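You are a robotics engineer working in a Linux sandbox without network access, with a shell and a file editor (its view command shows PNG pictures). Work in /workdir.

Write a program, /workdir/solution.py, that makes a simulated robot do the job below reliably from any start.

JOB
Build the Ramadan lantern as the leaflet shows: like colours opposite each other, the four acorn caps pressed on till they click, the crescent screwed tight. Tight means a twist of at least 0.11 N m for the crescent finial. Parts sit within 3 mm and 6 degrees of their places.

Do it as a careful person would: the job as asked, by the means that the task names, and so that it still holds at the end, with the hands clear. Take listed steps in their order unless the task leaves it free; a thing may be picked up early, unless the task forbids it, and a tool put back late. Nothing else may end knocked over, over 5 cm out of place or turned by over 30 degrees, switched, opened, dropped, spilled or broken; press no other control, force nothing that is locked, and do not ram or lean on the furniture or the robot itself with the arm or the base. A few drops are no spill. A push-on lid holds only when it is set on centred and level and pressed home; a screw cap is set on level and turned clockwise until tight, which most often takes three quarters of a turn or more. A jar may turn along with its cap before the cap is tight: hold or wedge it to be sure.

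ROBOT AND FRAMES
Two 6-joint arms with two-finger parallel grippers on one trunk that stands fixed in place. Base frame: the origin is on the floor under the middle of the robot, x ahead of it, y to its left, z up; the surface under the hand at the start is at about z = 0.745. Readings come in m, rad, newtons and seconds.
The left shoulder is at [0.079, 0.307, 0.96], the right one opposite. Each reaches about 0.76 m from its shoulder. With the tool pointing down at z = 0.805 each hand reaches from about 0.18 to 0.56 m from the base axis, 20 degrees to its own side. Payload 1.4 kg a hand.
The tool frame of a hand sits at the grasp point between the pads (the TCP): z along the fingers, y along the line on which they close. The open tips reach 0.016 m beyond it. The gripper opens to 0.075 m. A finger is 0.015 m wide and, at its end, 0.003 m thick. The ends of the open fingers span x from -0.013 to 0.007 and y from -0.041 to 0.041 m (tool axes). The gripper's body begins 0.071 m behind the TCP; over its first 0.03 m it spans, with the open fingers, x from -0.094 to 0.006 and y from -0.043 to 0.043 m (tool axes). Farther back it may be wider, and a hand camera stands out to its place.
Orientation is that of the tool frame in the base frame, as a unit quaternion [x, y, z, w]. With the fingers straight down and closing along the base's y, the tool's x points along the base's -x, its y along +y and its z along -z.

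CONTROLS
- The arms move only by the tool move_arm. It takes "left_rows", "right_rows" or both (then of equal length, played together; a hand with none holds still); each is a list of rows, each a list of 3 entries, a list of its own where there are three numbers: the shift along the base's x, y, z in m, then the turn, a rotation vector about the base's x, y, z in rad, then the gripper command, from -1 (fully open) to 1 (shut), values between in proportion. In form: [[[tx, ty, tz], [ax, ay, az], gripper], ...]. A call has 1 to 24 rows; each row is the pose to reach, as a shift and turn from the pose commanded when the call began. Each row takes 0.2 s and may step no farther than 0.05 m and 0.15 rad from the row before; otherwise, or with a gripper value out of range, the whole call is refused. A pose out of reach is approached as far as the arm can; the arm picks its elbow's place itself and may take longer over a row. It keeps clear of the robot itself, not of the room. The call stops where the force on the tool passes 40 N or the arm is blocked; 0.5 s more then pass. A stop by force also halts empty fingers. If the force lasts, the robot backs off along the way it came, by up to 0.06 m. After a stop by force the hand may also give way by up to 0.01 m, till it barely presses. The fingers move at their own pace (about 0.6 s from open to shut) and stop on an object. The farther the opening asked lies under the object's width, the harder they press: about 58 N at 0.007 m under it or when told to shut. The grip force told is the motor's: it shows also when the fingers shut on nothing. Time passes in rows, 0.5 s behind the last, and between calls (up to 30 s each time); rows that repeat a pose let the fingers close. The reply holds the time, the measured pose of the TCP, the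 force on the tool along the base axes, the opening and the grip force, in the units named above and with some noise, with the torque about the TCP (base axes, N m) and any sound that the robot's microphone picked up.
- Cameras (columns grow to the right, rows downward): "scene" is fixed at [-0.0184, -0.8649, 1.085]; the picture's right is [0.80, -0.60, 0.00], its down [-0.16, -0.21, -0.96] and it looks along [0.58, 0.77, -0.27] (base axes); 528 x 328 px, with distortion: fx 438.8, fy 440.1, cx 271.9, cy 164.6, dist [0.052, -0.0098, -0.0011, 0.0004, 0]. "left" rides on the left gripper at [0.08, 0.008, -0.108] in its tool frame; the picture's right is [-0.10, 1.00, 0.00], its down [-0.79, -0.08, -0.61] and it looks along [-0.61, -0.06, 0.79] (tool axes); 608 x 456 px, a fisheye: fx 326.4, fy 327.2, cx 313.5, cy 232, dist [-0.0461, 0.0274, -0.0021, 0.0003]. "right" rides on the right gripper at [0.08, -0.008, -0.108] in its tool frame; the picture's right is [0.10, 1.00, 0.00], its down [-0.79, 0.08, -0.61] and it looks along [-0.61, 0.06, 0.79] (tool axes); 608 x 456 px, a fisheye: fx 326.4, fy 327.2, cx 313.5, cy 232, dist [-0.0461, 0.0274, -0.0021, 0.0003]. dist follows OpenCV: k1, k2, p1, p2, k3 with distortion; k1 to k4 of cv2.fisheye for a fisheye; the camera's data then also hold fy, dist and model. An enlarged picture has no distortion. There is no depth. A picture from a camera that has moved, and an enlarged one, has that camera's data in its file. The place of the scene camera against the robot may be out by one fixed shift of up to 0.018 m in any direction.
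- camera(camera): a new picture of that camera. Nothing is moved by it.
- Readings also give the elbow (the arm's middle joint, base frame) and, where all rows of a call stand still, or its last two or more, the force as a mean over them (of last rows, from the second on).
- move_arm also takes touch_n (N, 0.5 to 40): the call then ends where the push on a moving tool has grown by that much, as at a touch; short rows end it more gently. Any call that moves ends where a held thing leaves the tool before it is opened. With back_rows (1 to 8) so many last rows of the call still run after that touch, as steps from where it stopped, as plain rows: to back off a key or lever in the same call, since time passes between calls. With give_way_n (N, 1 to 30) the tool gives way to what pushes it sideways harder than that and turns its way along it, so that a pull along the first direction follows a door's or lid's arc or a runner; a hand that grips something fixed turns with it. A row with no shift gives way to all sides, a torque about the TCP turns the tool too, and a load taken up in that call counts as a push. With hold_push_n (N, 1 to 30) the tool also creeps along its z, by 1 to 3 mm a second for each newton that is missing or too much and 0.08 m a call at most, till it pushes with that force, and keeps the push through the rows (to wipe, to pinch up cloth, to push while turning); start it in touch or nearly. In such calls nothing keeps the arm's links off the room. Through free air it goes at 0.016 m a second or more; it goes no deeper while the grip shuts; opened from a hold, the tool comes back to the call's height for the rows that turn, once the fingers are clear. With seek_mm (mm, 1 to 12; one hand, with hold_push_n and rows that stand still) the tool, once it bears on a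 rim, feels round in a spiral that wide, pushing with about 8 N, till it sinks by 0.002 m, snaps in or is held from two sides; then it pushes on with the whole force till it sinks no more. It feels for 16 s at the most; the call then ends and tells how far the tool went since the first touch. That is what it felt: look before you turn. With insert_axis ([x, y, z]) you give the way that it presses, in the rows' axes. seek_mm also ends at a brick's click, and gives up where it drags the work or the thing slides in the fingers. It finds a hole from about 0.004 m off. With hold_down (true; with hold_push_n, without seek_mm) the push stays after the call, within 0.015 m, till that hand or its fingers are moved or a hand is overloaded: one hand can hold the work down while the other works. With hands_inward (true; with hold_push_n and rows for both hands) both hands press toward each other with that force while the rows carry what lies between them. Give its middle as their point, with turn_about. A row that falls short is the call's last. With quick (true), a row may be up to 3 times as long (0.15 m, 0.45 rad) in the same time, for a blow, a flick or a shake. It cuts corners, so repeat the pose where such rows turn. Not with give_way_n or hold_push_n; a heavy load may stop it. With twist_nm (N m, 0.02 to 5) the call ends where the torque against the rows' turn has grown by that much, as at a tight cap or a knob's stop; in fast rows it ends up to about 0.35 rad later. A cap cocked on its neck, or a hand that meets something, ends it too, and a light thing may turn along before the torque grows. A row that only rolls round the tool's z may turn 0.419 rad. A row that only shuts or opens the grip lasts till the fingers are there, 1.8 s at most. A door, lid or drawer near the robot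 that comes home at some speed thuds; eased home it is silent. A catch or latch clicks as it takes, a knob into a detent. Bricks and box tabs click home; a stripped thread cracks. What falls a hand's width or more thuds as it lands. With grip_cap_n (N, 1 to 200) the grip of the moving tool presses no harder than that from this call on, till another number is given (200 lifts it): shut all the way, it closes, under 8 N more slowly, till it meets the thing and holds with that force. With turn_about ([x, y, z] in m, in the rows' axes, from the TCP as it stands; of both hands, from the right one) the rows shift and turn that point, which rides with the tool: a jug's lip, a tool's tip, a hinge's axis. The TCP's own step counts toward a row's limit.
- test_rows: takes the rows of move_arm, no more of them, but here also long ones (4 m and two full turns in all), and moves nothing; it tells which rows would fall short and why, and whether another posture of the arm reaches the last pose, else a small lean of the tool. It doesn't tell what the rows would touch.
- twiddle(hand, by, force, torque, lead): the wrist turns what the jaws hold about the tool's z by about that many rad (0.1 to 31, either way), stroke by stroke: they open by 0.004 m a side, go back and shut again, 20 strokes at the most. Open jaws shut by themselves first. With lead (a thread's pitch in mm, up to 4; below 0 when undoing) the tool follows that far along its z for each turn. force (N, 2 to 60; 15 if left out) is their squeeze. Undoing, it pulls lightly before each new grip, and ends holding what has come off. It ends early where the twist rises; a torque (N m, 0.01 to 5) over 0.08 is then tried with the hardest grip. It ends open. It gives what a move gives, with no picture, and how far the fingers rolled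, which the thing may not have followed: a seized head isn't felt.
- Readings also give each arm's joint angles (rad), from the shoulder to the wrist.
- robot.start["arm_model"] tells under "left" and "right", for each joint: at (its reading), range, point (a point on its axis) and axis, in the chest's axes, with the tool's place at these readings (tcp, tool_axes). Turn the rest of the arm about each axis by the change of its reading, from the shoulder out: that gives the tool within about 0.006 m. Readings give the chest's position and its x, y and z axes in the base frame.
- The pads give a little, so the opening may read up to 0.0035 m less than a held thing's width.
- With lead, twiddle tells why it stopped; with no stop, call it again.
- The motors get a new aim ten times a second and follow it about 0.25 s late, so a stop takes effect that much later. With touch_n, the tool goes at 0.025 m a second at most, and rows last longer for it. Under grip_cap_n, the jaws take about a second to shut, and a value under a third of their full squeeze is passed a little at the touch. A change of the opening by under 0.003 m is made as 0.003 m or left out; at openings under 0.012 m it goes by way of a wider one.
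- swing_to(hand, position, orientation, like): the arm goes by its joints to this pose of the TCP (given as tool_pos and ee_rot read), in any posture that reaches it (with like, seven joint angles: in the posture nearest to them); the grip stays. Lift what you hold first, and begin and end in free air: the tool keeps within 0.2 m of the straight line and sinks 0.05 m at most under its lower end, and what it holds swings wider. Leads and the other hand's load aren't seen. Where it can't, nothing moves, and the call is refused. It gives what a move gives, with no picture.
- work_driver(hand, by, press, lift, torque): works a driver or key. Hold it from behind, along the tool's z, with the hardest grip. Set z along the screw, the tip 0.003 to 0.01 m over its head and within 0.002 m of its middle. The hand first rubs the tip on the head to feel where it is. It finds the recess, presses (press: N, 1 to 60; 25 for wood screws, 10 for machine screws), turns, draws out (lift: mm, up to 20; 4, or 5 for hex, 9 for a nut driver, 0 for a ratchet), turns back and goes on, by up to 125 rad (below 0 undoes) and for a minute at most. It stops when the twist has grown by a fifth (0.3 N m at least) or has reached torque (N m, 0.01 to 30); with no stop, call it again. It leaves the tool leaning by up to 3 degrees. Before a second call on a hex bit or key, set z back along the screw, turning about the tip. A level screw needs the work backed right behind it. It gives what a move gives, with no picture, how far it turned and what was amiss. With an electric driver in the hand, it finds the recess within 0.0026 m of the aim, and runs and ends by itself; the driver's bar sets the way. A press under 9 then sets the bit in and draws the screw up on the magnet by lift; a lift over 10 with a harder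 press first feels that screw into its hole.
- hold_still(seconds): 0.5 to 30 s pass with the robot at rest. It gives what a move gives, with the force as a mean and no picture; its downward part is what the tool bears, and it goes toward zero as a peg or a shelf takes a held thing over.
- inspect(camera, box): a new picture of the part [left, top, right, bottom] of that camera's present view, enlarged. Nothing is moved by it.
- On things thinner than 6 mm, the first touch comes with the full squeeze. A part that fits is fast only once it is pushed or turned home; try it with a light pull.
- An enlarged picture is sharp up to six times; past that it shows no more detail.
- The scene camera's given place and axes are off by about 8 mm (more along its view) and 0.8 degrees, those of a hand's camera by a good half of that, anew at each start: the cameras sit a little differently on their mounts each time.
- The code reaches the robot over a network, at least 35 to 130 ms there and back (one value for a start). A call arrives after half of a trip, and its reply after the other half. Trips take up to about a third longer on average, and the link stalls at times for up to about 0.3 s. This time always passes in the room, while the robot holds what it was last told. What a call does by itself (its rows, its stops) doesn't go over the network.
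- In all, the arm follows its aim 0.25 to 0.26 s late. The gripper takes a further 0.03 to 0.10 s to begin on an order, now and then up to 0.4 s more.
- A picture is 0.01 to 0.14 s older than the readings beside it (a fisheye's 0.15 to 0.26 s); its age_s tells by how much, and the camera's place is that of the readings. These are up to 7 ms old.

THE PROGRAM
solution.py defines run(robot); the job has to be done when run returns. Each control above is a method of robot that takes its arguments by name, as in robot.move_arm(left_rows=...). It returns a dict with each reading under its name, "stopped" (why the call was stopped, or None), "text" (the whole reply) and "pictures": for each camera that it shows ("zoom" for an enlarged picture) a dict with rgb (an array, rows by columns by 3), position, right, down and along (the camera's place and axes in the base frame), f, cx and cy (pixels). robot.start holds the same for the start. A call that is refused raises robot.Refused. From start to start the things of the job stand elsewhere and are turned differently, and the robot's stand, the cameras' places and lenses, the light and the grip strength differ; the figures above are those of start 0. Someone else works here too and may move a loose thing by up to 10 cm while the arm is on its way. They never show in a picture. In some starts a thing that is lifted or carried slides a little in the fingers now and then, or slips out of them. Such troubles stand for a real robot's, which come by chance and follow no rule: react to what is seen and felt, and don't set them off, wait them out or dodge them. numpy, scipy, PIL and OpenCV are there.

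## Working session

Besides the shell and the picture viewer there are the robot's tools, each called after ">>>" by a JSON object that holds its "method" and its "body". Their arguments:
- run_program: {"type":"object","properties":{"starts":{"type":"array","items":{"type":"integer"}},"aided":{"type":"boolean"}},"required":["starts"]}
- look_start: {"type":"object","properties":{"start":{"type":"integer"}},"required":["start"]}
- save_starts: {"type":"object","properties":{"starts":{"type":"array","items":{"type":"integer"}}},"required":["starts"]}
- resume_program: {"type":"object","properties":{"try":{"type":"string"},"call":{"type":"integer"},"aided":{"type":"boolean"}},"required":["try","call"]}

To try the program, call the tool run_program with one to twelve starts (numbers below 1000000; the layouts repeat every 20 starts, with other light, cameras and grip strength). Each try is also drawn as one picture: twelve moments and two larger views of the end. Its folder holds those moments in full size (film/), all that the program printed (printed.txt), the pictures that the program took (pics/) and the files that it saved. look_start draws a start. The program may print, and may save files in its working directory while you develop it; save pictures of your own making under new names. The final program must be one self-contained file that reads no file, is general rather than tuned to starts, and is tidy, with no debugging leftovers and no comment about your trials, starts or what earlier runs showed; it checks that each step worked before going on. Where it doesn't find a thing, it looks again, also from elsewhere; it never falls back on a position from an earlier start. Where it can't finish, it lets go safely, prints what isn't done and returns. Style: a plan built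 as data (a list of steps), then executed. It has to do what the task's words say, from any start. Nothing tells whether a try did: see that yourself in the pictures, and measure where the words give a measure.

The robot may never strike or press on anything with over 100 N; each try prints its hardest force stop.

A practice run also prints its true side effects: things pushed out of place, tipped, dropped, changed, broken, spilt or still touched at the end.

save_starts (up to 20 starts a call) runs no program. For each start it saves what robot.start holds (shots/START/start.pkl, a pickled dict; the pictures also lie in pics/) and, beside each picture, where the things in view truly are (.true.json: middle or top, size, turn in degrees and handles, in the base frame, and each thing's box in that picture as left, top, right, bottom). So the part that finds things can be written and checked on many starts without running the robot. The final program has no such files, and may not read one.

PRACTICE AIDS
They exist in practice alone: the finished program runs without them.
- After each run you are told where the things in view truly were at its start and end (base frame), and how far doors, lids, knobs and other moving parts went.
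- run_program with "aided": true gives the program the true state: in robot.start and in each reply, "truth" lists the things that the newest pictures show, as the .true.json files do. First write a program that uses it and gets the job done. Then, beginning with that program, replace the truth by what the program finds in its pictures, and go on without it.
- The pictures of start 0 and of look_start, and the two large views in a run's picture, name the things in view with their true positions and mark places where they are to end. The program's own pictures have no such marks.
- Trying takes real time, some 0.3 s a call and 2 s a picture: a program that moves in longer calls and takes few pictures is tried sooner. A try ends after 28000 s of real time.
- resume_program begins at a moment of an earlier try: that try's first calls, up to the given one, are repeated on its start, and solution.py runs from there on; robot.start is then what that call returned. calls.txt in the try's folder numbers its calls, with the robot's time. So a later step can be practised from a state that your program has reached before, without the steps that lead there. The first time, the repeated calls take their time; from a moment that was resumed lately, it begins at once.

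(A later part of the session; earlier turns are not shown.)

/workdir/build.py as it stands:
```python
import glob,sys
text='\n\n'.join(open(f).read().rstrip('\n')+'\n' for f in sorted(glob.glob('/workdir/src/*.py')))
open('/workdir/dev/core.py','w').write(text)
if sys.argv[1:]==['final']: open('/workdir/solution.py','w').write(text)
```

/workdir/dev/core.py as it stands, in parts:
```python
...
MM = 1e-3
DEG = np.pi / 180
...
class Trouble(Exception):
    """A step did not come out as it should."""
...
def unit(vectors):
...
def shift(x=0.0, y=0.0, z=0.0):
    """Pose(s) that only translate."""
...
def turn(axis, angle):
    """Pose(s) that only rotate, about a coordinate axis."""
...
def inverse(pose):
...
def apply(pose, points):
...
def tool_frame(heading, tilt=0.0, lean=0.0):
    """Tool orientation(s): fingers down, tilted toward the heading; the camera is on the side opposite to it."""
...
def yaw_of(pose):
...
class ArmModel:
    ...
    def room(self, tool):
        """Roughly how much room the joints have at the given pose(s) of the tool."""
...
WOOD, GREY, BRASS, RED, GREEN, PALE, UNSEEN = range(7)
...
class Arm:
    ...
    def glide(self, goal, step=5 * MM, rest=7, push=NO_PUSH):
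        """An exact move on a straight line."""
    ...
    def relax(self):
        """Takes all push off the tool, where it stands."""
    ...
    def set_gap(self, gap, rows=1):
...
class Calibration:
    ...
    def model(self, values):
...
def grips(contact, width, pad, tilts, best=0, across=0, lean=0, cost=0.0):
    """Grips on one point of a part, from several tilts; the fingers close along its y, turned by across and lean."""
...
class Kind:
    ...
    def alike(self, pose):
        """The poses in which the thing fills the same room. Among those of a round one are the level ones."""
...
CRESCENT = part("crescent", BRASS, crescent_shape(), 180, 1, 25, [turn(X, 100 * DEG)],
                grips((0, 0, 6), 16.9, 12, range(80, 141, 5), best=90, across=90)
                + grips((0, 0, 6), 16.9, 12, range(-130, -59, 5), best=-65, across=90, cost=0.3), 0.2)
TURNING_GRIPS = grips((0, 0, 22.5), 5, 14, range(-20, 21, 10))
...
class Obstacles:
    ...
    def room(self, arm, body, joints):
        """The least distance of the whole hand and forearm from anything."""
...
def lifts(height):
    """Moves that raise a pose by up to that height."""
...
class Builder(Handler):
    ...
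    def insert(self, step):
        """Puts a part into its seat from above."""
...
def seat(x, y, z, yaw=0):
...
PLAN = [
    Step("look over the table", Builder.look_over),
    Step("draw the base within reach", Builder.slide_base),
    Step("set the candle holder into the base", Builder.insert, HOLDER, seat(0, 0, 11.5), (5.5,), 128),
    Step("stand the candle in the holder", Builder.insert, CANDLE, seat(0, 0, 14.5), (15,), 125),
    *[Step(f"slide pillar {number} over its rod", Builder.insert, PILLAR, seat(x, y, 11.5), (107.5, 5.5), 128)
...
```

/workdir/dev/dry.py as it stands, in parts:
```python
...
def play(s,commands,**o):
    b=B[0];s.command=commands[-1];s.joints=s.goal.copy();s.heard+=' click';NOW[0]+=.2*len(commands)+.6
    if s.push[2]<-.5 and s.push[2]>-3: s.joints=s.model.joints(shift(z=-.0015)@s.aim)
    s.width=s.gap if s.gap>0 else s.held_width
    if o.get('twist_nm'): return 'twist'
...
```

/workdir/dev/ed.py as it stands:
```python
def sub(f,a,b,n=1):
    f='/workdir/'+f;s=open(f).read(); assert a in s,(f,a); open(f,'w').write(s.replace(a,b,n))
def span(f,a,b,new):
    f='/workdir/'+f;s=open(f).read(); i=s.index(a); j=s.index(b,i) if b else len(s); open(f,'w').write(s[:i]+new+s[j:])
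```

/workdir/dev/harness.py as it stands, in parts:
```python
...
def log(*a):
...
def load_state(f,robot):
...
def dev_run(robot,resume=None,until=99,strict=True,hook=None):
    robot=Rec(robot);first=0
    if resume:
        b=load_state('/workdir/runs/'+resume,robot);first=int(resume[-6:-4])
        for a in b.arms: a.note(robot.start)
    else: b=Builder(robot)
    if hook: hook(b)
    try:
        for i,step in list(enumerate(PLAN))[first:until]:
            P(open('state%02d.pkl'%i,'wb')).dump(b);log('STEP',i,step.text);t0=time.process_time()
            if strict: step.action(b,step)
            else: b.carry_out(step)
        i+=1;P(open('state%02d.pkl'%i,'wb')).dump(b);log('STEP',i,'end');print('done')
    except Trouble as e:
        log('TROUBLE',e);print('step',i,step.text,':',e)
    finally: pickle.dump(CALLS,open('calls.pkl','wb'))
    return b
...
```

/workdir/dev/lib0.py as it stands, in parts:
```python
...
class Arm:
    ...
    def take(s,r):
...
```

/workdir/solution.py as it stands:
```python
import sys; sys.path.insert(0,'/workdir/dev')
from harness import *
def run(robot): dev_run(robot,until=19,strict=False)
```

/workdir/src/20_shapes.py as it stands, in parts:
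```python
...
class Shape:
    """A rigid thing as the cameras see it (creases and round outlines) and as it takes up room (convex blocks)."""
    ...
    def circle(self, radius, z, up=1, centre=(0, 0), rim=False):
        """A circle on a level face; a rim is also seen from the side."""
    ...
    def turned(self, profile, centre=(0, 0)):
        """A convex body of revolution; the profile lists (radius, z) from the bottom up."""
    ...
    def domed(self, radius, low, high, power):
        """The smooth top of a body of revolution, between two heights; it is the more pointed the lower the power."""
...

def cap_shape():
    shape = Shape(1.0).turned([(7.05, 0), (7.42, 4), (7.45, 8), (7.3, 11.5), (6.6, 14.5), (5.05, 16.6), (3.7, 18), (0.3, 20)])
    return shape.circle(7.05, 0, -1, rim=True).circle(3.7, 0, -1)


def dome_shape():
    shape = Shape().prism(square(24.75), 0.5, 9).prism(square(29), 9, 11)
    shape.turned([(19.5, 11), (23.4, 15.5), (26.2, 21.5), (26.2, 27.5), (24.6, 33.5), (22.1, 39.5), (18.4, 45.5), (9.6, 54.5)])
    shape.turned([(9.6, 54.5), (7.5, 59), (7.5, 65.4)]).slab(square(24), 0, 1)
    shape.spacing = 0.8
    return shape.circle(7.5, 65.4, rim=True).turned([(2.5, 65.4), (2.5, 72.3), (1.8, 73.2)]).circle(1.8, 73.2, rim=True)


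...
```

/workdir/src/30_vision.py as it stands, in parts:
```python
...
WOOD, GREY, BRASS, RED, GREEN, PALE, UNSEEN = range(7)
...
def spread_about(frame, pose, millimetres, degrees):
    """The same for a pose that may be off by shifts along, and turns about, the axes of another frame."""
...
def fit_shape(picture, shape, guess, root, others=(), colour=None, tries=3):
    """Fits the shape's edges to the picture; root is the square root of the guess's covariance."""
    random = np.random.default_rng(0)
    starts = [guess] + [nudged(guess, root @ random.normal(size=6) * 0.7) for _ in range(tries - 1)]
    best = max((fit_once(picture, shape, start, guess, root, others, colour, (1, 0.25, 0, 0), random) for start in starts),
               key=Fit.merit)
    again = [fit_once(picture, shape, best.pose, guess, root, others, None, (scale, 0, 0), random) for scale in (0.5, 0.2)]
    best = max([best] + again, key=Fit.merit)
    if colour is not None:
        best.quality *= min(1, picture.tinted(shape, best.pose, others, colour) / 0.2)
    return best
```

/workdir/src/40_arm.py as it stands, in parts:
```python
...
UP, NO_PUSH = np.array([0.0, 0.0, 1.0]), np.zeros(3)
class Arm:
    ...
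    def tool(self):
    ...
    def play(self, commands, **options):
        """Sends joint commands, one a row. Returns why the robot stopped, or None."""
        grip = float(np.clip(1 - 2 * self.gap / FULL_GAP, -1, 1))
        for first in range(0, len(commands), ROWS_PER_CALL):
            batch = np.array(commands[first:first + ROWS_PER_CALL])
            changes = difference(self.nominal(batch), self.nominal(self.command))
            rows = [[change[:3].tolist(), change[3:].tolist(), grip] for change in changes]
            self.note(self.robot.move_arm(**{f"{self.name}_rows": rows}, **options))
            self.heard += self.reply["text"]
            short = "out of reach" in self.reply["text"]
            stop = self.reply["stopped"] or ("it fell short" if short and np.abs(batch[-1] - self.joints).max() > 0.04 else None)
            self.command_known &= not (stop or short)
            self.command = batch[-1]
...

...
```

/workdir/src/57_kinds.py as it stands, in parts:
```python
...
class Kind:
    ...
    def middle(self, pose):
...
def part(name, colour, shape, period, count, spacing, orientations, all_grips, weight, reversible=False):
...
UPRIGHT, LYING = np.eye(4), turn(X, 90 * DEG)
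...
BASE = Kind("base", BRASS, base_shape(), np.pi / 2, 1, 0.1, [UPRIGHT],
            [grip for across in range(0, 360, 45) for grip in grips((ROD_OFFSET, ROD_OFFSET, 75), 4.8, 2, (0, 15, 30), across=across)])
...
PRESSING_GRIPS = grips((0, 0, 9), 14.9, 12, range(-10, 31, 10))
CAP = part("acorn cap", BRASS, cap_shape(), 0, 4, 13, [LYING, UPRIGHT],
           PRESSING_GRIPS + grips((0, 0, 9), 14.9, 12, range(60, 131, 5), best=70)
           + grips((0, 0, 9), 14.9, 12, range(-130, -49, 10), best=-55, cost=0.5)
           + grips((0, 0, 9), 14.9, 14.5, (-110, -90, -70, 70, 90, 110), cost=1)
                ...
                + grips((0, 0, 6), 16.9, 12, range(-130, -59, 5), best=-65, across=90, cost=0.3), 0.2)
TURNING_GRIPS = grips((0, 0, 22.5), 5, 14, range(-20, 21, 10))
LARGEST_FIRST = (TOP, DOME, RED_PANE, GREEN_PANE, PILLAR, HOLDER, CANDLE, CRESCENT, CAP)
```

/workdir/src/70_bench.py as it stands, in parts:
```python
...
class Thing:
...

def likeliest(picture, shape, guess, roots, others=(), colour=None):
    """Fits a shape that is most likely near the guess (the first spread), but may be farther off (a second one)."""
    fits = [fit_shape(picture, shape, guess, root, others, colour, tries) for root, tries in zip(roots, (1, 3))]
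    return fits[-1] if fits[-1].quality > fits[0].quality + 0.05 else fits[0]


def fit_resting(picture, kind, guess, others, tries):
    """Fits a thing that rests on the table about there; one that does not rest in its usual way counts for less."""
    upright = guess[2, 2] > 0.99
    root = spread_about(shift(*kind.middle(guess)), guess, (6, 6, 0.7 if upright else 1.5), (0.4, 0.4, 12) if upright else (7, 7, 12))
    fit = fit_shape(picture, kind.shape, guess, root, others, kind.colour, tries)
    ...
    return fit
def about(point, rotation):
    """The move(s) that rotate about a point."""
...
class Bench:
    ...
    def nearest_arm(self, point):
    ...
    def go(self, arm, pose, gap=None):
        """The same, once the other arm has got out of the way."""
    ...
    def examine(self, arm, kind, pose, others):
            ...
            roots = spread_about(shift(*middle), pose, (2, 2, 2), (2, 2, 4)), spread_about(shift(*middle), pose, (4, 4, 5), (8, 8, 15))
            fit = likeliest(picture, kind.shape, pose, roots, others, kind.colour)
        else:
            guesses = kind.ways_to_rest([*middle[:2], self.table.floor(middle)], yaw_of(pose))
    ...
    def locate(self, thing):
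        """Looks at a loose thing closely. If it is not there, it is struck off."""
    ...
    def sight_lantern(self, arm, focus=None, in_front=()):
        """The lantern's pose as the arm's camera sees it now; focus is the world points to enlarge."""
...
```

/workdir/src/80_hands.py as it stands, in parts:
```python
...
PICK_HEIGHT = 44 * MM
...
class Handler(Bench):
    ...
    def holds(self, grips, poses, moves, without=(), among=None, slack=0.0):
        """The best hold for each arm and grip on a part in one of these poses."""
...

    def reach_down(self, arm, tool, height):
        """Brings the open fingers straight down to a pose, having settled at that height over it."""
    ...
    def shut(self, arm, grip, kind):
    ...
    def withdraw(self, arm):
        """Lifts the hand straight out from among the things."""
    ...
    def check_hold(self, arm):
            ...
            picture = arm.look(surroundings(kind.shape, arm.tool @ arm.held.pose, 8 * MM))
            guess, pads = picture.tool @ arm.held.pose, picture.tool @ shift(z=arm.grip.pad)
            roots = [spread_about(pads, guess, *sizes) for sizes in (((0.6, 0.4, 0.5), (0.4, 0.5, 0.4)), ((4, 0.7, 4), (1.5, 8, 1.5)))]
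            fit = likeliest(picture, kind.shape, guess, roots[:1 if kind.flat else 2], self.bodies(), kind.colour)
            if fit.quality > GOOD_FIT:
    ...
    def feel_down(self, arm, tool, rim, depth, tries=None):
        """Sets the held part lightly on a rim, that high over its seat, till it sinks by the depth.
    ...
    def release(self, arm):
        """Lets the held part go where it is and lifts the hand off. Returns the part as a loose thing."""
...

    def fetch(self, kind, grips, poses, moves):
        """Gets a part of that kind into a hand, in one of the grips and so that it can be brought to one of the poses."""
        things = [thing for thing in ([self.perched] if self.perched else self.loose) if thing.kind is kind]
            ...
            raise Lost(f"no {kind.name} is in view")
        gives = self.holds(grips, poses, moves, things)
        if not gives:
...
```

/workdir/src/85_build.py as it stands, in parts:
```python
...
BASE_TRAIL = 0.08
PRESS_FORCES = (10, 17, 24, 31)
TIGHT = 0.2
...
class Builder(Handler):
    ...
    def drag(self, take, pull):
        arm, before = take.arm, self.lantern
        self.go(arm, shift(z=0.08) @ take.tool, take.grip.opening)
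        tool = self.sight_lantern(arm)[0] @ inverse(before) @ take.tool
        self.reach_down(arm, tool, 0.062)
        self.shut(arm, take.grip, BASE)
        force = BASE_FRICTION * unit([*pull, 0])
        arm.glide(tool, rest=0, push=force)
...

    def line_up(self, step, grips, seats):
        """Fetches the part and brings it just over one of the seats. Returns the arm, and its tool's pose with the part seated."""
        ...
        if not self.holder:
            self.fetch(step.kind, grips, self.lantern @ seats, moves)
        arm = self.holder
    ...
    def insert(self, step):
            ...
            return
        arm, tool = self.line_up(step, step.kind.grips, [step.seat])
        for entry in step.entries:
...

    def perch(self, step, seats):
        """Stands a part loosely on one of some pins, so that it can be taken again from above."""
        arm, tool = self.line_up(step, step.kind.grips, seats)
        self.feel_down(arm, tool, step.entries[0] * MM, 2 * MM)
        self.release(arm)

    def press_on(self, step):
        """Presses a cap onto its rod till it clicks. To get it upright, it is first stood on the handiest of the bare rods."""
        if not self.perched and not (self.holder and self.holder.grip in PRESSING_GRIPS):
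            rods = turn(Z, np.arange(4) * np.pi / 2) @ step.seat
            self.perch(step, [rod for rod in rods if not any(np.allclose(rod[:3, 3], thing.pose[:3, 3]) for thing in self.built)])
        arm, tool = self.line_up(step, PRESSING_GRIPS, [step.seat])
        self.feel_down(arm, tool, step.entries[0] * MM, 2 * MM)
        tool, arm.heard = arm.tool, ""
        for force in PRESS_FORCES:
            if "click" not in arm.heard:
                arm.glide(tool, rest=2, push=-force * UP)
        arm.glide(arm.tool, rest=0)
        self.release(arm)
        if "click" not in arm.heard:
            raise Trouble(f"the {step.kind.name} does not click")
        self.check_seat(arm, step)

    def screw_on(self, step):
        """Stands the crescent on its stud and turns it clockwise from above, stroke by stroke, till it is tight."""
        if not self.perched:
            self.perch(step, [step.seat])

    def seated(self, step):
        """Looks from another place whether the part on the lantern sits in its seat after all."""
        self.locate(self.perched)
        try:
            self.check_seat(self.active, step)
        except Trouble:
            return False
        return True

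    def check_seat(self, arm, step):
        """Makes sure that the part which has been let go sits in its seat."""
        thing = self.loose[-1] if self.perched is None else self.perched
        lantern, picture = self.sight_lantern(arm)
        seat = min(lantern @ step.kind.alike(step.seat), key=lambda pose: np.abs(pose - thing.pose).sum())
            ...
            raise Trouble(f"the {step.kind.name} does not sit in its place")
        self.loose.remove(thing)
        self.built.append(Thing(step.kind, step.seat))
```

```bash
cd /workdir && for r in 023_start11 023_start5 023_start0; do echo $r; awk '/STEP 13/{f=1} f' runs/$r/log.txt | grep -E "press_on|heard|feel_down" | head -9 | sed 's/  */ /g'; done; grep -n "def strain_for" -A14 src/10_kin.py; grep -n "class ArmModel" -A45 src/10_kin.py
```

```text
023_start11
1124.4 feel_down n9 off [0.6, -1.9, -2.4, -0.7, 0.2, -0.4] z 129.8 F [0.2, -0.2, 2.1] w 13.2 
1179.1 feel_down n9 off [1.1, 0.6, -4.1, 0.6, -0.2, -0.1] z 135.9 F [5.2, -1.2, 0.3] w 13.2 
1181.0 press_on n7 off [2.0, 0.2, -5.5, 0.6, -0.6, -0.1] z 130.4 F [1.2, -0.2, 8.2] w 13.2 
1182.8 press_on n6 off [2.2, 1.3, -5.2, 1.0, -0.6, -0.1] z 130.7 F [3.0, -1.6, 13.6] w 13.2 
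1184.6 press_on n6 off [3.6, 0.8, -4.0, 1.2, -1.1, -0.5] z 132.0 F [2.8, -1.2, 20.3] w 13.2 
1186.3 press_on n6 off [2.7, 1.7, -3.0, 1.4, -1.3, -0.8] z 132.9 F [1.6, -1.5, 26.5] w 13.2 
1191.3 ! move_arm None {'heard': 'snap'}
1191.3 press_on n22 off [-2.3, -1.7, -4.4, 0.0, 0.6, -0.3] z 128.5 F [-12.3, 3.7, -4.2] w 13.2 
1244.2 feel_down n9 off [0.4, -0.3, -4.8, 0.8, -0.3, 0.0] z 135.3 F [-0.7, -0.5, -10.5] w 13.2 
023_start5
 950.3 feel_down n9 off [-0.5, -1.3, -5.2, -0.6, 1.0, 0.1] z 124.7 F [-0.3, -0.1, 0.3] w 13.3 
 994.8 feel_down n9 off [0.8, 0.7, -1.6, 0.2, 0.0, 0.0] z 136.0 F [1.2, -0.3, 0.6] w 13.7 
 996.8 press_on n7 off [0.2, -0.1, -1.8, 0.2, -0.0, 0.1] z 134.2 F [-1.4, 0.8, 8.5] w 13.7 
 998.6 ! move_arm None {'heard': 'snap'}
 998.6 press_on n6 off [-1.2, -1.5, -2.9, 0.5, -0.2, -0.1] z 133.1 F [-3.5, 1.6, 14.9] w 13.7 
1000.6 press_on n6 off [2.0, -1.3, 0.9, 0.3, -0.8, -0.1] z 136.9 F [0.1, -0.9, 20.5] w 13.7 
1002.4 press_on n6 off [0.0, 0.9, -3.2, 0.8, -0.2, -0.1] z 132.8 F [-0.3, -0.7, 24.0] w 13.7 
1007.4 press_on n22 off [0.2, -0.8, -0.5, -0.5, 0.3, 0.3] z 132.2 F [1.5, -1.0, -0.5] w 13.7 
1059.4 feel_down n9 off [-3.3, 0.4, -7.4, 0.5, 0.8, 0.3] z 131.8 F [3.8, -3.6, -14.4] w 13.7 
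023_start0
 941.8 feel_down n9 off [-0.2, -0.4, -2.6, -0.7, 0.4, -0.5] z 128.4 F [0.9, 1.5, -2.3] w 13.3 
 987.9 feel_down n9 off [0.4, 0.8, -3.3, 0.0, 0.3, 0.3] z 135.6 F [1.2, -0.9, 0.0] w 13.3 
 989.9 press_on n7 off [-0.8, -1.4, -2.9, -0.1, 0.3, -0.1] z 132.7 F [-0.7, 0.9, 8.0] w 13.3 
 991.7 ! move_arm None {'heard': 'snap'}
 991.7 press_on n6 off [-0.9, -2.2, -3.7, -0.4, 0.4, -0.1] z 131.9 F [-0.4, -1.3, 13.8] w 13.3 
 993.6 press_on n6 off [-0.4, -3.1, -2.3, -0.7, 0.5, -0.2] z 133.3 F [1.1, -2.3, 20.0] w 13.3 
 995.4 press_on n6 off [-1.1, -4.8, -1.7, -1.0, 0.6, -0.2] z 133.8 F [2.6, -3.9, 26.4] w 13.3 
1000.4 press_on n22 off [0.8, 4.3, -2.5, 0.9, -0.1, 0.3] z 131.3 F [-4.1, 3.7, -2.9] w 13.3 
1042.0 ! move_arm None {'heard': 'pop'}
57:def strain_for(joints, force, point):
58-    """How far the commands have to pass the joints for a point of the tool to push with that force."""
59-    *frames, tool = joint_frames(joints)
60-    place = (tool @ shift(*point))[..., :3, 3]
61-    levers = [np.cross(frame[..., :3, axis], place - frame[..., :3, 3]) for frame, axis in zip(frames, JOINT_AXES)]
62-    return np.stack([(lever * force).sum(-1) for lever in levers], -1) / JOINT_STIFFNESS
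63-
64-
65-class ArmModel:
66-    """Where the tool and its camera truly are, given the motors' readings.
67-
68-    The rows of `errors` are the joints' zero offsets, gain errors, play and sag under torque, the
69-    misplacement of the arm's stand and that of the camera on the hand.
70-    """
71-    USUAL = 1e-3 * np.array([[0, 0, 0, 0, 0, 0], [0, -5.7, -5.3, -3.6, 3.8, -0.3], [3.0, 2.4, 3.3, 1.0, 4.9, 2.8],
65:class ArmModel:
66-    """Where the tool and its camera truly are, given the motors' readings.
67-
68-    The rows of `errors` are the joints' zero offsets, gain errors, play and sag under torque, the
69-    misplacement of the arm's stand and that of the camera on the hand.
70-    """
71-    USUAL = 1e-3 * np.array([[0, 0, 0, 0, 0, 0], [0, -5.7, -5.3, -3.6, 3.8, -0.3], [3.0, 2.4, 3.3, 1.0, 4.9, 2.8],
72-                             [0, 1.0, 0.7, 4.0, -2.2, 0], [0, 0, 0, 0, 0, 0], [0, 0, 0, 0, 0, 0]])
73-    SPREAD = 1e-3 * np.array([[35, 35, 35, 35, 35, 35], [1.5, 2.5, 3, 2, 2, 0.7], [0.5, 2, 2, 1, 0.8, 0.7],
74-                              [0.5, 0.8, 0.8, 2.4, 1.8, 1.7], [25, 25, 2.5, 8, 6, 40], [3.6, 3.6, 4.2, 5.5, 5.5, 5.5]])
75-    PLAY_TORQUE = 0.17
76-
77-    def __init__(self, shoulder, nominal_mount, errors=USUAL):
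78-        self.shoulder, self.nominal_mount, self.errors = shoulder, nominal_mount, errors
79-        self.stand = nudged(shoulder, errors[4])
80-        self.mount = nudged(nominal_mount, errors[5])
81-
82-    def with_errors(self, errors):
83-        return ArmModel(self.shoulder, self.nominal_mount, errors)
84-
85-    def joint_errors(self, joints, strain=0.0):
86-        offset, gain, play, sag = self.errors[:4]
87-        torque = gravity_torques(joints) + JOINT_STIFFNESS * strain
88-        return offset + gain * (joints - JOINT_MIDDLE) - play * np.tanh(torque / self.PLAY_TORQUE) - sag * torque
89-
90-    def tool(self, joints, strain=0.0):
91-        """The true tool pose; strain is the commanded joint angles less the measured ones."""
92-        return self.stand @ joint_frames(joints + self.joint_errors(joints, strain))[-1]
93-
94-    def frames(self, joints):
95-        """Roughly where the frames behind the joints and that of the tool are."""
96-        return self.stand @ np.array(joint_frames(joints + self.errors[0]))
97-
98-    def joints(self, tool):
99-        """The readings at which the tool truly has the given pose(s)."""
100-        true = solve_joints(inverse(self.stand) @ tool)
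101-        return true - self.joint_errors(true - self.errors[0])
102-
103-    def room(self, tool):
104-        """Roughly how much room the joints have at the given pose(s) of the tool."""
105-        return joint_room(solve_joints(inverse(self.stand) @ tool) - self.errors[0])
```

```bash
cd /workdir && PYTHONPATH=dev python3 - <<'E'
from ed import *
span('src/20_shapes.py','def cap_shape():','def dome_shape','''def cap_shape():
    shape = Shape(1.5).turned([(7.05, 0), (7.42, 2.8), (7.42, 10.5)]).domed(7.42, 10.5, 19.45, 1.85)
    shape.spacing = 1.0
    return shape.circle(7.05, 0, -1, rim=True).circle(3.7, 0, -1)


''')
sub('src/30_vision.py','    if colour is not None:\n        best.quality','    if colour not in (None, PALE):   # white takes on the tint of what is near\n        best.quality')
span('src/70_bench.py','def likeliest','def fit_resting','''def likeliest(picture, shape, guess, roots, others=(), colour=None):
    """Fits a shape that is most likely near the guess (the first spread), but may be farther off (a second one).

    The fewer edges show, the clearer the second fit has to win.
    """
    fits = [fit_shape(picture, shape, guess, root, others, colour, tries) for root, tries in zip(roots, (1, 3))]
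    return fits[-1] if fits[-1].quality > fits[0].quality + 0.04 + 7 / (fits[0].count + 10) else fits[0]


''')
sub('src/80_hands.py','''            guess, pads = picture.tool @ arm.held.pose, picture.tool @ shift(z=arm.grip.pad)
            roots = [spread_about(pads, guess, *sizes) for sizes in (((0.6, 0.4, 0.5), (0.4, 0.5, 0.4)), ((4, 0.7, 4), (1.5, 8, 1.5)))]
''','''            guess = picture.tool @ arm.held.pose
            pads = shift(*apply(picture.tool, arm.grip.pad * UP)) @ turn(Z, np.arctan2(-picture.tool[0, 1], picture.tool[1, 1]))
            roots = [spread_about(pads, guess, *sizes) for sizes in (((0.6, 0.4, 0.5), (0.4, 0.5, 0.4)), ((2.5, 0.7, 4), (1.5, 8, 1.5)))]
''')
sub('src/40_arm.py','self.heard += self.reply["text"]','self.heard += str(self.reply.get("heard", ""))')
E
grep -n "JOINT_LOW\s*=\|JOINT_HIGH\s*=\|def joint_room" -A3 src/10_kin.py | head -30
cat > /tmp/c4.py <<'E'
import sys; sys.path.insert(0,'/workdir/dev')
from harness import *
for run in ('023_start0','023_start5','023_start11','023_start14'):
    b=load_state(f'/workdir/runs/{run}/state13.pkl',None)
    for st in PLAN[13:18]: b.built.append(Thing(st.kind,st.seat))
    print(run,b.lantern[:2,3].round(3),[round(np.linalg.norm(b.lantern[:2,3]-a.model.stand[:2,3]),3) for a in b.arms])
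    pose0=b.lantern@shift(z=.002)@PLAN[18].seat
    for yaw in range(0,180,30):
        pose=pose0@turn(Z,yaw*DEG);out=[]
        for ang in (180,150,120,90,60):
            tn=np.array([about(pose[:3,3],turn(Z,-a*DEG)) for a in np.linspace(0,ang,ang//30+1)])
            up=shift(z=.034)
            hs=b.holds(TURNING_GRIPS,CRESCENT.alike(pose),np.concatenate([tn,[up,up@tn[-1]]]))
            out.append([(h.arm.name[0],int(round(np.degrees(np.arctan2(-h.grip.pose[2,0],-h.grip.pose[2,2])))),round(float(h.cost),1)) for h in sorted(hs,key=lambda h:h.cost)[:2]])
        print('  ',yaw,out)
E
export OMP_NUM_THREADS=1 OPENBLAS_NUM_THREADS=1; python3 build.py; python3 /tmp/c4.py | sed "s/np.float64//g; s/'//g; s/, /,/g"
```

```text
6:JOINT_LOW = np.array([-1.9, -1.536, 0.035, -1.536, -1.536, -2.06])
7:JOINT_HIGH = np.array([1.9, 2.06, 3.05, 1.536, 1.536, 2.06])
8-JOINT_MIDDLE = np.array([0.0, 0.5, 1.5, 1.0, 0.0, 0.0])
9-JOINT_STIFFNESS = np.array([80.0, 80.0, 80.0, 10.0, 10.0, 10.0])
10-LINK_MASSES = ((1, 1.25, (0, 0, 0.132)), (2, 0.9, (-0.05, 0, 0.125)), (3, 0.45, (0, 0, 0.055)),
--
40:def joint_room(joints):
41-    """How far (rad) postures are from a joint limit or a stretched elbow; negative if out of reach."""
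42-    room = np.minimum(joints - JOINT_LOW, JOINT_HIGH - joints).min(-1)
43-    return np.nan_to_num(np.minimum(room, 0.5 * (joints[..., 2] - 0.55)), nan=-1.0)
023_start0 [ 0.362 -0.026] [(0.409),(0.445)]
   0 [[],[],[(l,20,0.9)],[(l,20,0.9)],[(l,20,0.9)]]
   30 [[],[],[],[],[(r,20,0.5),(r,10,0.9)]]
   60 [[],[],[],[(r,20,0.5),(r,10,0.9)],[(r,20,0.5),(r,10,0.7)]]
   90 [[],[],[(r,20,0.6),(r,10,1.1)],[(r,20,0.6),(r,10,1.1)],[(r,20,0.6),(r,10,1.1)]]
   120 [[],[],[],[],[(l,20,0.7)]]
   150 [[],[],[],[(l,20,0.7)],[(l,20,0.6)]]
023_start5 [ 0.373 -0.01 ] [(0.427),(0.441)]
   0 [[],[],[],[],[]]
   30 [[],[],[],[],[(r,20,0.6)]]
   60 [[],[],[],[(r,20,0.6)],[(r,20,0.6)]]
   90 [[],[],[],[],[]]
   120 [[],[],[],[],[(l,20,0.6)]]
   150 [[],[],[],[(l,20,0.6)],[(l,20,0.6)]]
023_start11 [0.382 0.077] [(0.497),(0.393)]
   0 [[],[],[],[],[(l,20,0.7),(l,10,1.0)]]
   30 [[],[],[],[(l,20,0.7),(l,10,1.0)],[(l,20,0.5),(l,10,0.7)]]
   60 [[],[],[(l,20,0.7),(l,10,1.0)],[(l,20,0.5),(l,10,0.7)],[(l,20,0.5),(l,10,0.7)]]
   90 [[],[(l,20,1.1)],[(l,20,1.1)],[(l,20,1.1)],[(l,20,1.1)]]
   120 [[],[],[],[],[]]
   150 [[],[],[],[],[]]
023_start14 [0.373 0.048] [(0.467),(0.401)]
   0 [[],[],[(l,20,1.0)],[(l,20,0.5),(l,10,0.8)],[(l,20,0.5),(l,10,0.8)]]
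   30 [[],[(l,20,1.0)],[(l,20,0.9)],[(l,20,0.9)],[(l,20,0.9)]]
   60 [[],[],[],[],[(r,20,0.8)]]
   90 [[],[],[],[(r,20,1.0)],[(r,20,1.0)]]
   120 [[],[],[],[],[(l,20,1.0)]]
   150 [[],[],[],[(l,20,1.0)],[(l,20,0.5),(l,10,0.8)]]
```

```bash
cd /workdir && cat > /tmp/c5.py <<'E'
import sys; sys.path.insert(0,'/workdir/dev')
from harness import *
for run in ('023_start0','023_start5','023_start11','023_start14'):
    b=load_state(f'/workdir/runs/{run}/state13.pkl',None)
    print(run,'table near',vars(b.table).keys() if run=='023_start0' else '',[(p[:2,3].round(3).tolist(),round(np.degrees(yaw_of(p))),h.round(3).tolist()) for p,h in b.table.trays])
    for a in b.arms:
        out=[]
        for z in (.961,.966,.98,.995):
            d=np.arange(.25,.5,.005);u=unit(b.lantern[:2,3]-a.model.stand[:2,3]);p=a.model.stand[:2,3]+d[:,None]*u
            r=a.model.room(shift(p[:,0],p[:,1],z)@tool_frame(np.arctan2(u[1],u[0]),0,0))
            out.append((z,[float(d[r>t].max().round(3)) if (r>t).any() else None for t in (.0,.06)]))
        print('  ',a.name,a.model.errors[0].round(2),out)
    for st in PLAN[13:18]: b.built.append(Thing(st.kind,st.seat))
    pose=b.lantern@shift(z=.002)@PLAN[18].seat
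    G=grips((0,0,6),16.9,12,(70,80,90,100))+grips((0,0,6),16.9,12,(-65,-55,-45))
    for ang in (150,120,90,60):
        tn=np.array([about(pose[:3,3],turn(Z,-a*DEG)) for a in np.linspace(0,ang,ang//15+1)])
        hs=b.holds(G,pose@turn(Z,np.arange(0,360,10)*DEG),tn)
        print('     orbit',ang,[(h.arm.name[0],int(round(np.degrees(np.arctan2(-h.grip.pose[2,0],-h.grip.pose[2,2])))),round(float(h.cost),1)) for h in sorted(hs,key=lambda h:h.cost)[:6]])
print(vars(b.table))
E
export OMP_NUM_THREADS=1 OPENBLAS_NUM_THREADS=1; python3 /tmp/c5.py | sed "s/np.float64//g; s/'//g; s/, /,/g" | cut -c1-400
```

```text
023_start0 table near dict_keys([near,right,left,trays]) [([0.43,-0.376],90,[0.159,0.147]),([0.436,0.219],90,[0.157,0.147])]
   right [-0.03 -0.01  0.01  0.03 -0.04 -0.05] [(0.961,[0.405,0.395]),(0.966,[0.4,0.39]),(0.98,[0.385,0.37]),(0.995,[0.365,0.345])]
   left [-0.02  0.   -0.    0.04  0.03  0.  ] [(0.961,[0.41,0.4]),(0.966,[0.405,0.395]),(0.98,[0.39,0.375]),(0.995,[0.37,0.355])]
     orbit 150 [(l,70,1.2),(r,70,1.3)]
     orbit 120 [(l,70,0.9),(r,70,0.9),(l,80,1.1),(r,80,1.1)]
     orbit 90 [(l,70,0.7),(r,70,0.8),(l,80,0.8),(r,80,0.9),(l,90,1.5)]
     orbit 60 [(l,70,0.6),(l,80,0.6),(r,80,0.6),(r,70,0.7),(l,90,1.3)]
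023_start5 table near  [([0.45,-0.365],4,[0.15,0.16]),([0.463,0.228],89,[0.158,0.149])]
   right [ 0.03 -0.01  0.02 -0.04  0.    0.02] [(0.961,[0.395,0.375]),(0.966,[0.39,0.37]),(0.98,[0.37,0.345]),(0.995,[0.345,0.31])]
   left [ 0.03 -0.01  0.   -0.03 -0.   -0.04] [(0.961,[0.4,0.38]),(0.966,[0.39,0.375]),(0.98,[0.375,0.355]),(0.995,[0.35,0.32])]
     orbit 150 [(r,70,1.2)]
     orbit 120 [(l,70,0.9),(r,70,0.9),(r,80,1.1),(l,80,1.1)]
     orbit 90 [(l,70,0.7),(r,70,0.7),(l,80,0.8),(r,80,0.8),(l,90,1.1),(r,90,1.1)]
     orbit 60 [(l,70,0.6),(r,70,0.6),(l,80,0.6),(r,80,0.6),(l,90,0.9),(r,90,1.0)]
023_start11 table near  [([0.492,-0.168],90,[0.158,0.148]),([0.494,0.418],1,[0.149,0.161])]
   right [-0.   -0.    0.    0.03 -0.02  0.05] [(0.961,[0.405,0.395]),(0.966,[0.4,0.39]),(0.98,[0.385,0.37]),(0.995,[0.365,0.345])]
   left [-0.   -0.01 -0.01  0.01 -0.04 -0.06] [(0.961,[0.405,0.39]),(0.966,[0.4,0.385]),(0.98,[0.38,0.365]),(0.995,[0.36,0.335])]
     orbit 150 []
     orbit 120 [(r,70,0.9),(l,70,0.9),(r,80,1.1),(l,80,1.2)]
     orbit 90 [(r,70,0.7),(l,70,0.7),(r,80,0.8),(l,80,0.9),(r,90,0.9)]
     orbit 60 [(r,70,0.6),(r,80,0.6),(l,70,0.6),(l,80,0.7),(r,90,0.7)]
023_start14 table near  [([0.388,-0.204],2,[0.15,0.159]),([0.396,0.373],0,[0.148,0.159])]
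   right [-0.   -0.01 -0.01  0.01 -0.04  0.04] [(0.961,[0.405,0.39]),(0.966,[0.4,0.385]),(0.98,[0.38,0.365]),(0.995,[0.36,0.335])]
   left [ 0.01 -0.02  0.01 -0.   -0.02  0.03] [(0.961,[0.4,0.385]),(0.966,[0.395,0.38]),(0.98,[0.38,0.36]),(0.995,[0.355,0.33])]
     orbit 150 [(l,70,1.2)]
     orbit 120 [(r,70,0.8),(l,70,0.9),(r,80,1.1),(l,80,1.1)]
     orbit 90 [(r,70,0.7),(l,70,0.7),(r,80,0.8),(l,80,0.9),(r,90,1.0)]
     orbit 60 [(r,70,0.6),(l,70,0.6),(r,80,0.6),(l,80,0.7),(r,90,0.8)]
{near: (0.156),right: (-0.48000000000000004),left: (0.6299999999999999),trays: [(array([[ 0.999,-0.036, 0.   , 0.388],
       [ 0.036, 0.999, 0.   ,-0.204],
       [ 0.   , 0.   , 1.   , 0.745],
       [ 0.   , 0.   , 0.   , 1.   ]]),array([0.15 ,0.159])),(array([[1.   ,0.   ,0.   ,0.396],
       [0.   ,1.   ,0.   ,0.373],
       [0.   ,0.   ,1.   ,0.745],
       [0.   ,0.   ,0.   ,1.   ]]),array([0.148,0.159]))]}
```

```bash
cd /workdir && cat dev/at.py && PYTHONPATH=dev python3 - <<'E'
from ed import *
f='src/85_build.py'
sub(f,'PRESS_FORCES = (10, 17, 24, 31)','PRESS_FORCES = (10, 16, 22, 28, 33, 37)')
sub(f,'''        arm, before = take.arm, self.lantern
        self.go(arm, shift(z=0.08) @ take.tool, take.grip.opening)
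        tool = self.sight_lantern(arm)[0] @ inverse(before) @ take.tool
        self.reach_down(arm, tool, 0.062)
        self.shut(arm, take.grip, BASE)
        force''','''        arm, before = take.arm, self.lantern
        tool = self.clasp(take, BASE, 0.08)
        force''')
sub('src/80_hands.py','''    def reach_down(self, arm, tool, height):''','''    def clasp(self, hold, kind, height):
        """Shuts the fingers on a piece of the lantern, coming down from that height. Returns the pose that the tool was to have."""
        arm, before = hold.arm, self.lantern
        self.go(arm, shift(z=height) @ hold.tool, hold.grip.opening)
        tool = self.sight_lantern(arm)[0] @ inverse(before) @ hold.tool
        self.reach_down(arm, tool, height - 18 * MM)
        self.shut(arm, hold.grip, kind)
        return tool

    def unclasp(self, arm):
        arm.relax()
        arm.set_gap(arm.grip.opening)
        self.withdraw(arm)

    def reach_down(self, arm, tool, height):''')
span(f,'    def perch(self, step, seats):','    def screw_on','''    def perch(self, step, seats):
        """Stands a part loosely on the handiest of some pins."""
        arm, tool = self.line_up(step, seats)
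        self.feel_down(arm, tool, step.entries[0] * MM, step.entries[0] * 0.37 * MM)
        self.release(arm)

    def stands_on_pin(self, step):
        """Looks whether the part stands upright on its pin, and returns the part's pose in the lantern's frame if it does."""
        if self.perched and not self.holder:
            pose = inverse(self.lantern) @ self.locate(self.perched).pose
            off = apply(inverse(step.seat), step.kind.middle(pose)) - step.kind.centre
            if np.linalg.norm(off[:2]) < 5 * MM and off[2] < (step.entries[0] + 1) * MM and pose[2, 2] > 0.9:
                return pose
        return None

    def press_on(self, step):
        """Stands a cap on its rod, takes it anew from above and presses it down till it clicks.

        If the hand that picks the cap up cannot reach that rod, the cap goes by way of another one.
        """
        for arm in self.arms:
            arm.heard = ""
        rods = turn(Z, np.arange(4) * np.pi / 2) @ step.seat
        bare = [rod for rod in rods if not any(np.allclose(rod[:3, 3], thing.pose[:3, 3]) for thing in self.built)]
        for _ in range(3):
            if self.stands_on_pin(step) is not None:
                break
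            self.perch(step, [step.seat] if self.perched or self.within_reach(step) else bare)
        else:
            raise Trouble(f"the {step.kind.name} does not stay on its rod")
        holds = self.holds(PRESSING_GRIPS, self.lantern @ CAP.alike(step.seat), lifts(PICK_HEIGHT), [self.perched])
        if not holds:
            raise Trouble(f"the {step.kind.name} cannot be reached from above")
        hold = min(holds, key=lambda hold: hold.cost + hold.grip.cost)
        arm = hold.arm
        tool = self.clasp(replace(hold, pose=shift(z=2 * MM) @ hold.pose), CAP, PICK_HEIGHT)
        try:
            for force in PRESS_FORCES:
                if not self.clicked:
                    arm.glide(shift(z=-2 * MM) @ tool, rest=2, push=-force * UP)
            arm.glide(arm.aim, rest=0)
        finally:
            if self.clicked:
                self.book(step)
            self.unclasp(arm)
        if self.perched:
            raise Trouble(f"the {step.kind.name} does not click")

    @property
    def clicked(self):
        return any(sound in arm.heard for arm in self.arms for sound in ("snap", "click"))

    def within_reach(self, step):
        """Whether the arm that has the part, or is nearest to it, can easily bring it to its seat."""
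        arms = [self.holder] if self.holder else [self.nearest_arm(thing.middle) for thing in self.loose if thing.kind is step.kind]
        holds = self.holds(SIDE_GRIPS, self.lantern @ step.kind.alike(step.seat), lifts(step.clear * MM))
        return any(hold.arm in arms and hold.cost < 1.8 for hold in holds)

''')
sub(f,'def line_up(self, step, grips, seats):','def line_up(self, step, seats):')
sub(f,'self.fetch(step.kind, grips, self.lantern @ seats, moves)','self.fetch(step.kind, self.lantern @ seats, moves)')
sub(f,'self.line_up(step, step.kind.grips, [step.seat])','self.line_up(step, [step.seat])')
sub(f,'''        self.loose.remove(thing)
        self.built.append(Thing(step.kind, step.seat))''','''        self.book(step)

    def book(self, step):
        self.loose.remove(self.perched)
        self.built.append(Thing(step.kind, step.seat))''')
sub(f,"        thing = self.loose[-1] if self.perched is None else self.perched\n","        thing = self.perched\n")
sub('src/80_hands.py','''    def fetch(self, kind, grips, poses, moves):
        """Gets a part of that kind into a hand, in one of the grips and so that it can be brought to one of the poses."""''','''    def fetch(self, kind, poses, moves):
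        """Gets a part of that kind into a hand so that it can be brought to one of the poses."""''')
sub('src/80_hands.py','gives = self.holds(grips, poses, moves, things)','gives = self.holds(kind.grips, poses, moves, things)')
sub('src/57_kinds.py','''CAP = part("acorn cap", BRASS, cap_shape(), 0, 4, 13, [LYING, UPRIGHT],
           PRESSING_GRIPS + grips((0, 0, 9), 14.9, 12, range(60, 131, 5), best=70)
           + grips''','''SIDE_GRIPS = grips((0, 0, 9), 14.9, 12, range(60, 131, 5), best=70)
CAP = part("acorn cap", BRASS, cap_shape(), 0, 4, 13, [LYING, UPRIGHT],
           PRESSING_GRIPS + SIDE_GRIPS + grips''')
sub('src/70_bench.py','''            fit = likeliest(picture, kind.shape, pose, roots, others, kind.colour)
        else:''','''            fit = likeliest(picture, kind.shape, pose, roots, others, kind.colour)
        else:''')
# harness: find the state by the time
sub('dev/harness.py',"    if resume:\n","""    if resume and not resume.endswith('.pkl'):
        t=robot.start['t'];c=[(abs(float(l.split()[0])-t),f,int(l.split()[2])) for f in glob.glob(f'/workdir/runs/{resume}*/log.txt') for l in open(f) if l.split()[1:2]==['STEP']]
        _,f,n=min(c);resume=f.split('/')[-2]+'/state%02d.pkl'%n;print('resuming',resume)
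    if resume:
""")
E
cat > dev/res.py <<'E'
"""res.py RUN[,RUN..] STEP [UNTIL] [loose] -> writes solution.py that resumes, prints call no."""
import sys,subprocess,os
runs,step=sys.argv[1].split(','),int(sys.argv[2]);until=int(sys.argv[3]) if len(sys.argv)>3 else 99
subprocess.run(['python3','/workdir/build.py'])
open('/workdir/solution.py','w').write(f"import sys; sys.path.insert(0,'/workdir/dev')\nfrom harness import *\ndef run(robot): dev_run(robot,resume={runs},until={until},strict={len(sys.argv)<5})\n")
for run in runs: subprocess.run(['python3','/workdir/dev/at.py',run,str(step)])
E
PYTHONPATH=dev python3 - <<'E'
from ed import *
sub('dev/harness.py',"if resume and not resume.endswith('.pkl'):","if isinstance(resume,list):")
sub('dev/harness.py',"for f in glob.glob(f'/workdir/runs/{resume}*/log.txt') for l","for f in [f'/workdir/runs/{r}/log.txt' for r in resume] for l")
sub('dev/dry.py',"s.heard+=' click';","s.heard+=' snap' if s.push[2]<-9 else '';")
E
export OMP_NUM_THREADS=1 OPENBLAS_NUM_THREADS=1; python3 build.py; python3 dev/dry.py 023_start0 | tail -42
```

```text
"""at.py RUN STEP -> call number to resume at"""
import sys,re
run,step=sys.argv[1],sys.argv[2]
t=[float(l.split()[0]) for l in open(f'/workdir/runs/{run}/log.txt') if re.search(rf'STEP {int(step)} ',l)][0]
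L=[l.split() for l in open(f'/workdir/runs/{run}/calls.txt')]
c=[l for l in L if l and l[0].isdigit() and l[3] not in('inspect','camera') and abs(float(l[1])-t)<.06]
print(c[-1])
8 slide a red pane into the grooves 0.4s 324
 > grasp red pane left at [0.499 0.203 0.794] tilt 20 head -90 cost 0.60
 > carry tilt 20 head -86 room 0.44
9 slide a red pane into the grooves 0.4s 367
 > grasp green pane left at [0.377 0.203 0.794] tilt 20 head -90 cost 0.53
 > carry tilt 20 head 4 room 0.19
10 slide a green pane into the grooves 0.5s 414
 > grasp green pane left at [0.497 0.307 0.794] tilt 10 head -90 cost 0.58
 > carry tilt 10 head 4 room 0.29
11 slide a green pane into the grooves 0.4s 463
 > grasp top plate right at [ 0.478 -0.304  0.758] tilt 0 head 90 cost 0.84
 > carry tilt -0 head 94 room 0.30
12 lay the top plate over the rods 0.4s 499
 > grasp acorn cap right at [ 0.345 -0.399  0.757] tilt -20 head -141 cost 0.72
 > carry tilt 70 head 79 room 0.61
 > grasp acorn cap right at [ 0.39  -0.054  0.869] tilt 10 head -1 cost 0.60
 > carry tilt 10 head 94 room 0.21
13 press acorn cap 1 onto its rod 7.9s 596
 > grasp acorn cap right at [ 0.305 -0.369  0.757] tilt -20 head 105 cost 2.05
 > carry tilt 70 head 64 room 0.51
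14 press acorn cap 2 onto its rod 2.6s 654
 > grasp acorn cap right at [ 0.603 -0.353  0.752] tilt 30 head -5 cost 0.67
 > put_down [ 0.365 -0.432  0.757]
 > carry tilt -0 head -30 room 0.62
 > grasp acorn cap right at [ 0.36  -0.44   0.754] tilt -20 head -120 cost 0.77
 > carry tilt 70 head 79 room 0.37
 > grasp acorn cap right at [ 0.31  -0.06   0.869] tilt 0 head 65 cost 0.60
 > carry tilt 0 head 154 room 0.39
15 press acorn cap 3 onto its rod 6.5s 783
 > grasp acorn cap right at [ 0.555 -0.363  0.757] tilt 30 head -5 cost 0.65
 > put_down [ 0.365 -0.432  0.757]
 > carry tilt -0 head -30 room 0.62
 > grasp acorn cap right at [ 0.36  -0.44   0.754] tilt -20 head -120 cost 0.77
 > carry tilt 70 head 79 room 0.37
16 press acorn cap 4 onto its rod 2.7s 867
 > grasp dome right at [ 0.535 -0.487  0.787] tilt 30 head -38 cost 0.82
 > carry tilt 30 head 4 room 0.61
17 set the dome into the collar 0.4s 901
 > grasp crescent right at [ 0.359 -0.297  0.756] tilt -15 head 39 cost 0.73
 > carry tilt 85 head 94 room 0.30
18 screw the crescent onto the dome 0.4s 934
023_start0 [ 0.347 -0.017] cpu 29 sim 934 []
```

```bash
cd /workdir && PYTHONPATH=dev python3 - <<'E'
from ed import *
sub('src/57_kinds.py','TURNING_GRIPS = grips((0, 0, 22.5), 5, 14, range(-20, 21, 10))',
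'TURNING_GRIPS = [grips((0, 0, 22.5 + tilt / 15), 5, 14, [tilt])[0] for tilt in range(0, 71, 10)]')
E
export OMP_NUM_THREADS=1 OPENBLAS_NUM_THREADS=1; python3 build.py; time python3 /tmp/c4.py | sed "s/np.float64//g; s/'//g; s/, /,/g"
```

```text
023_start0 [ 0.362 -0.026] [(0.409),(0.445)]
   0 [[],[],[(l,40,0.6),(l,30,0.6)],[(l,40,0.6),(l,30,0.6)],[(l,40,0.6),(l,30,0.6)]]
   30 [[],[],[],[],[(r,60,0.5),(r,50,0.5)]]
   60 [[],[],[],[(r,30,0.5),(r,40,0.5)],[(r,30,0.5),(r,40,0.5)]]
   90 [[],[],[(r,30,0.6),(r,40,0.6)],[(r,30,0.6),(r,40,0.6)],[(r,30,0.6),(r,40,0.6)]]
   120 [[],[],[],[],[(l,60,0.5),(l,70,0.5)]]
   150 [[],[],[],[(l,40,0.5),(l,30,0.5)],[(l,30,0.5),(l,40,0.5)]]
023_start5 [ 0.373 -0.01 ] [(0.427),(0.441)]
   0 [[],[],[(l,50,0.9),(l,60,0.9)],[(l,50,0.9),(l,60,0.9)],[(l,50,0.9),(l,60,0.9)]]
   30 [[],[],[],[],[(r,60,0.5),(r,70,0.5)]]
   60 [[],[],[],[(r,30,0.5),(r,40,0.5)],[(r,30,0.5),(r,40,0.5)]]
   90 [[],[],[(r,50,1.3)],[(r,50,1.3)],[(r,50,1.3)]]
   120 [[],[],[],[],[(l,60,0.5),(l,70,0.5)]]
   150 [[],[],[],[(l,30,0.5),(l,40,0.5)],[(l,30,0.5),(l,40,0.5)]]
023_start11 [0.382 0.077] [(0.497),(0.393)]
   0 [[],[],[],[],[(l,60,0.6),(l,50,0.6)]]
   30 [[],[],[],[(l,40,0.6),(l,50,0.6)],[(l,30,0.4),(l,40,0.5)]]
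   60 [[],[],[(l,30,0.6),(l,40,0.6)],[(l,30,0.5),(l,40,0.5)],[(l,30,0.5),(l,40,0.5)]]
   90 [[],[(l,30,1.1),(l,20,1.1)],[(l,30,1.1),(l,20,1.1)],[(l,30,1.1),(l,20,1.1)],[(r,70,0.5),(r,60,0.6)]]
   120 [[],[],[],[(r,70,0.6),(r,60,0.6)],[(r,70,0.5),(r,60,0.5)]]
   150 [[],[],[(r,60,0.7),(r,70,0.7)],[(r,50,0.7),(r,60,0.7)],[(r,50,0.7),(r,60,0.7)]]
023_start14 [0.373 0.048] [(0.467),(0.401)]
   0 [[],[],[(l,40,0.8),(l,30,0.9)],[(l,30,0.5),(l,40,0.5)],[(l,30,0.5),(l,40,0.5)]]
   30 [[],[(l,30,0.9),(l,40,0.9)],[(l,40,0.8),(l,30,0.8)],[(l,40,0.8),(l,30,0.8)],[(l,40,0.8),(l,30,0.8)]]
   60 [[],[],[],[(r,60,0.8),(r,70,0.9)],[(r,70,0.5),(r,60,0.5)]]
   90 [[],[],[(r,60,0.9),(r,50,1.0)],[(r,40,0.6),(r,50,0.6)],[(r,40,0.6),(r,50,0.6)]]
   120 [[],[],[],[],[(l,40,0.8),(l,30,0.8)]]
   150 [[],[],[],[(l,40,0.8),(l,30,0.8)],[(l,30,0.5),(l,40,0.5)]]
real	0m2.285s
user	0m2.224s
sys	0m0.059s
```

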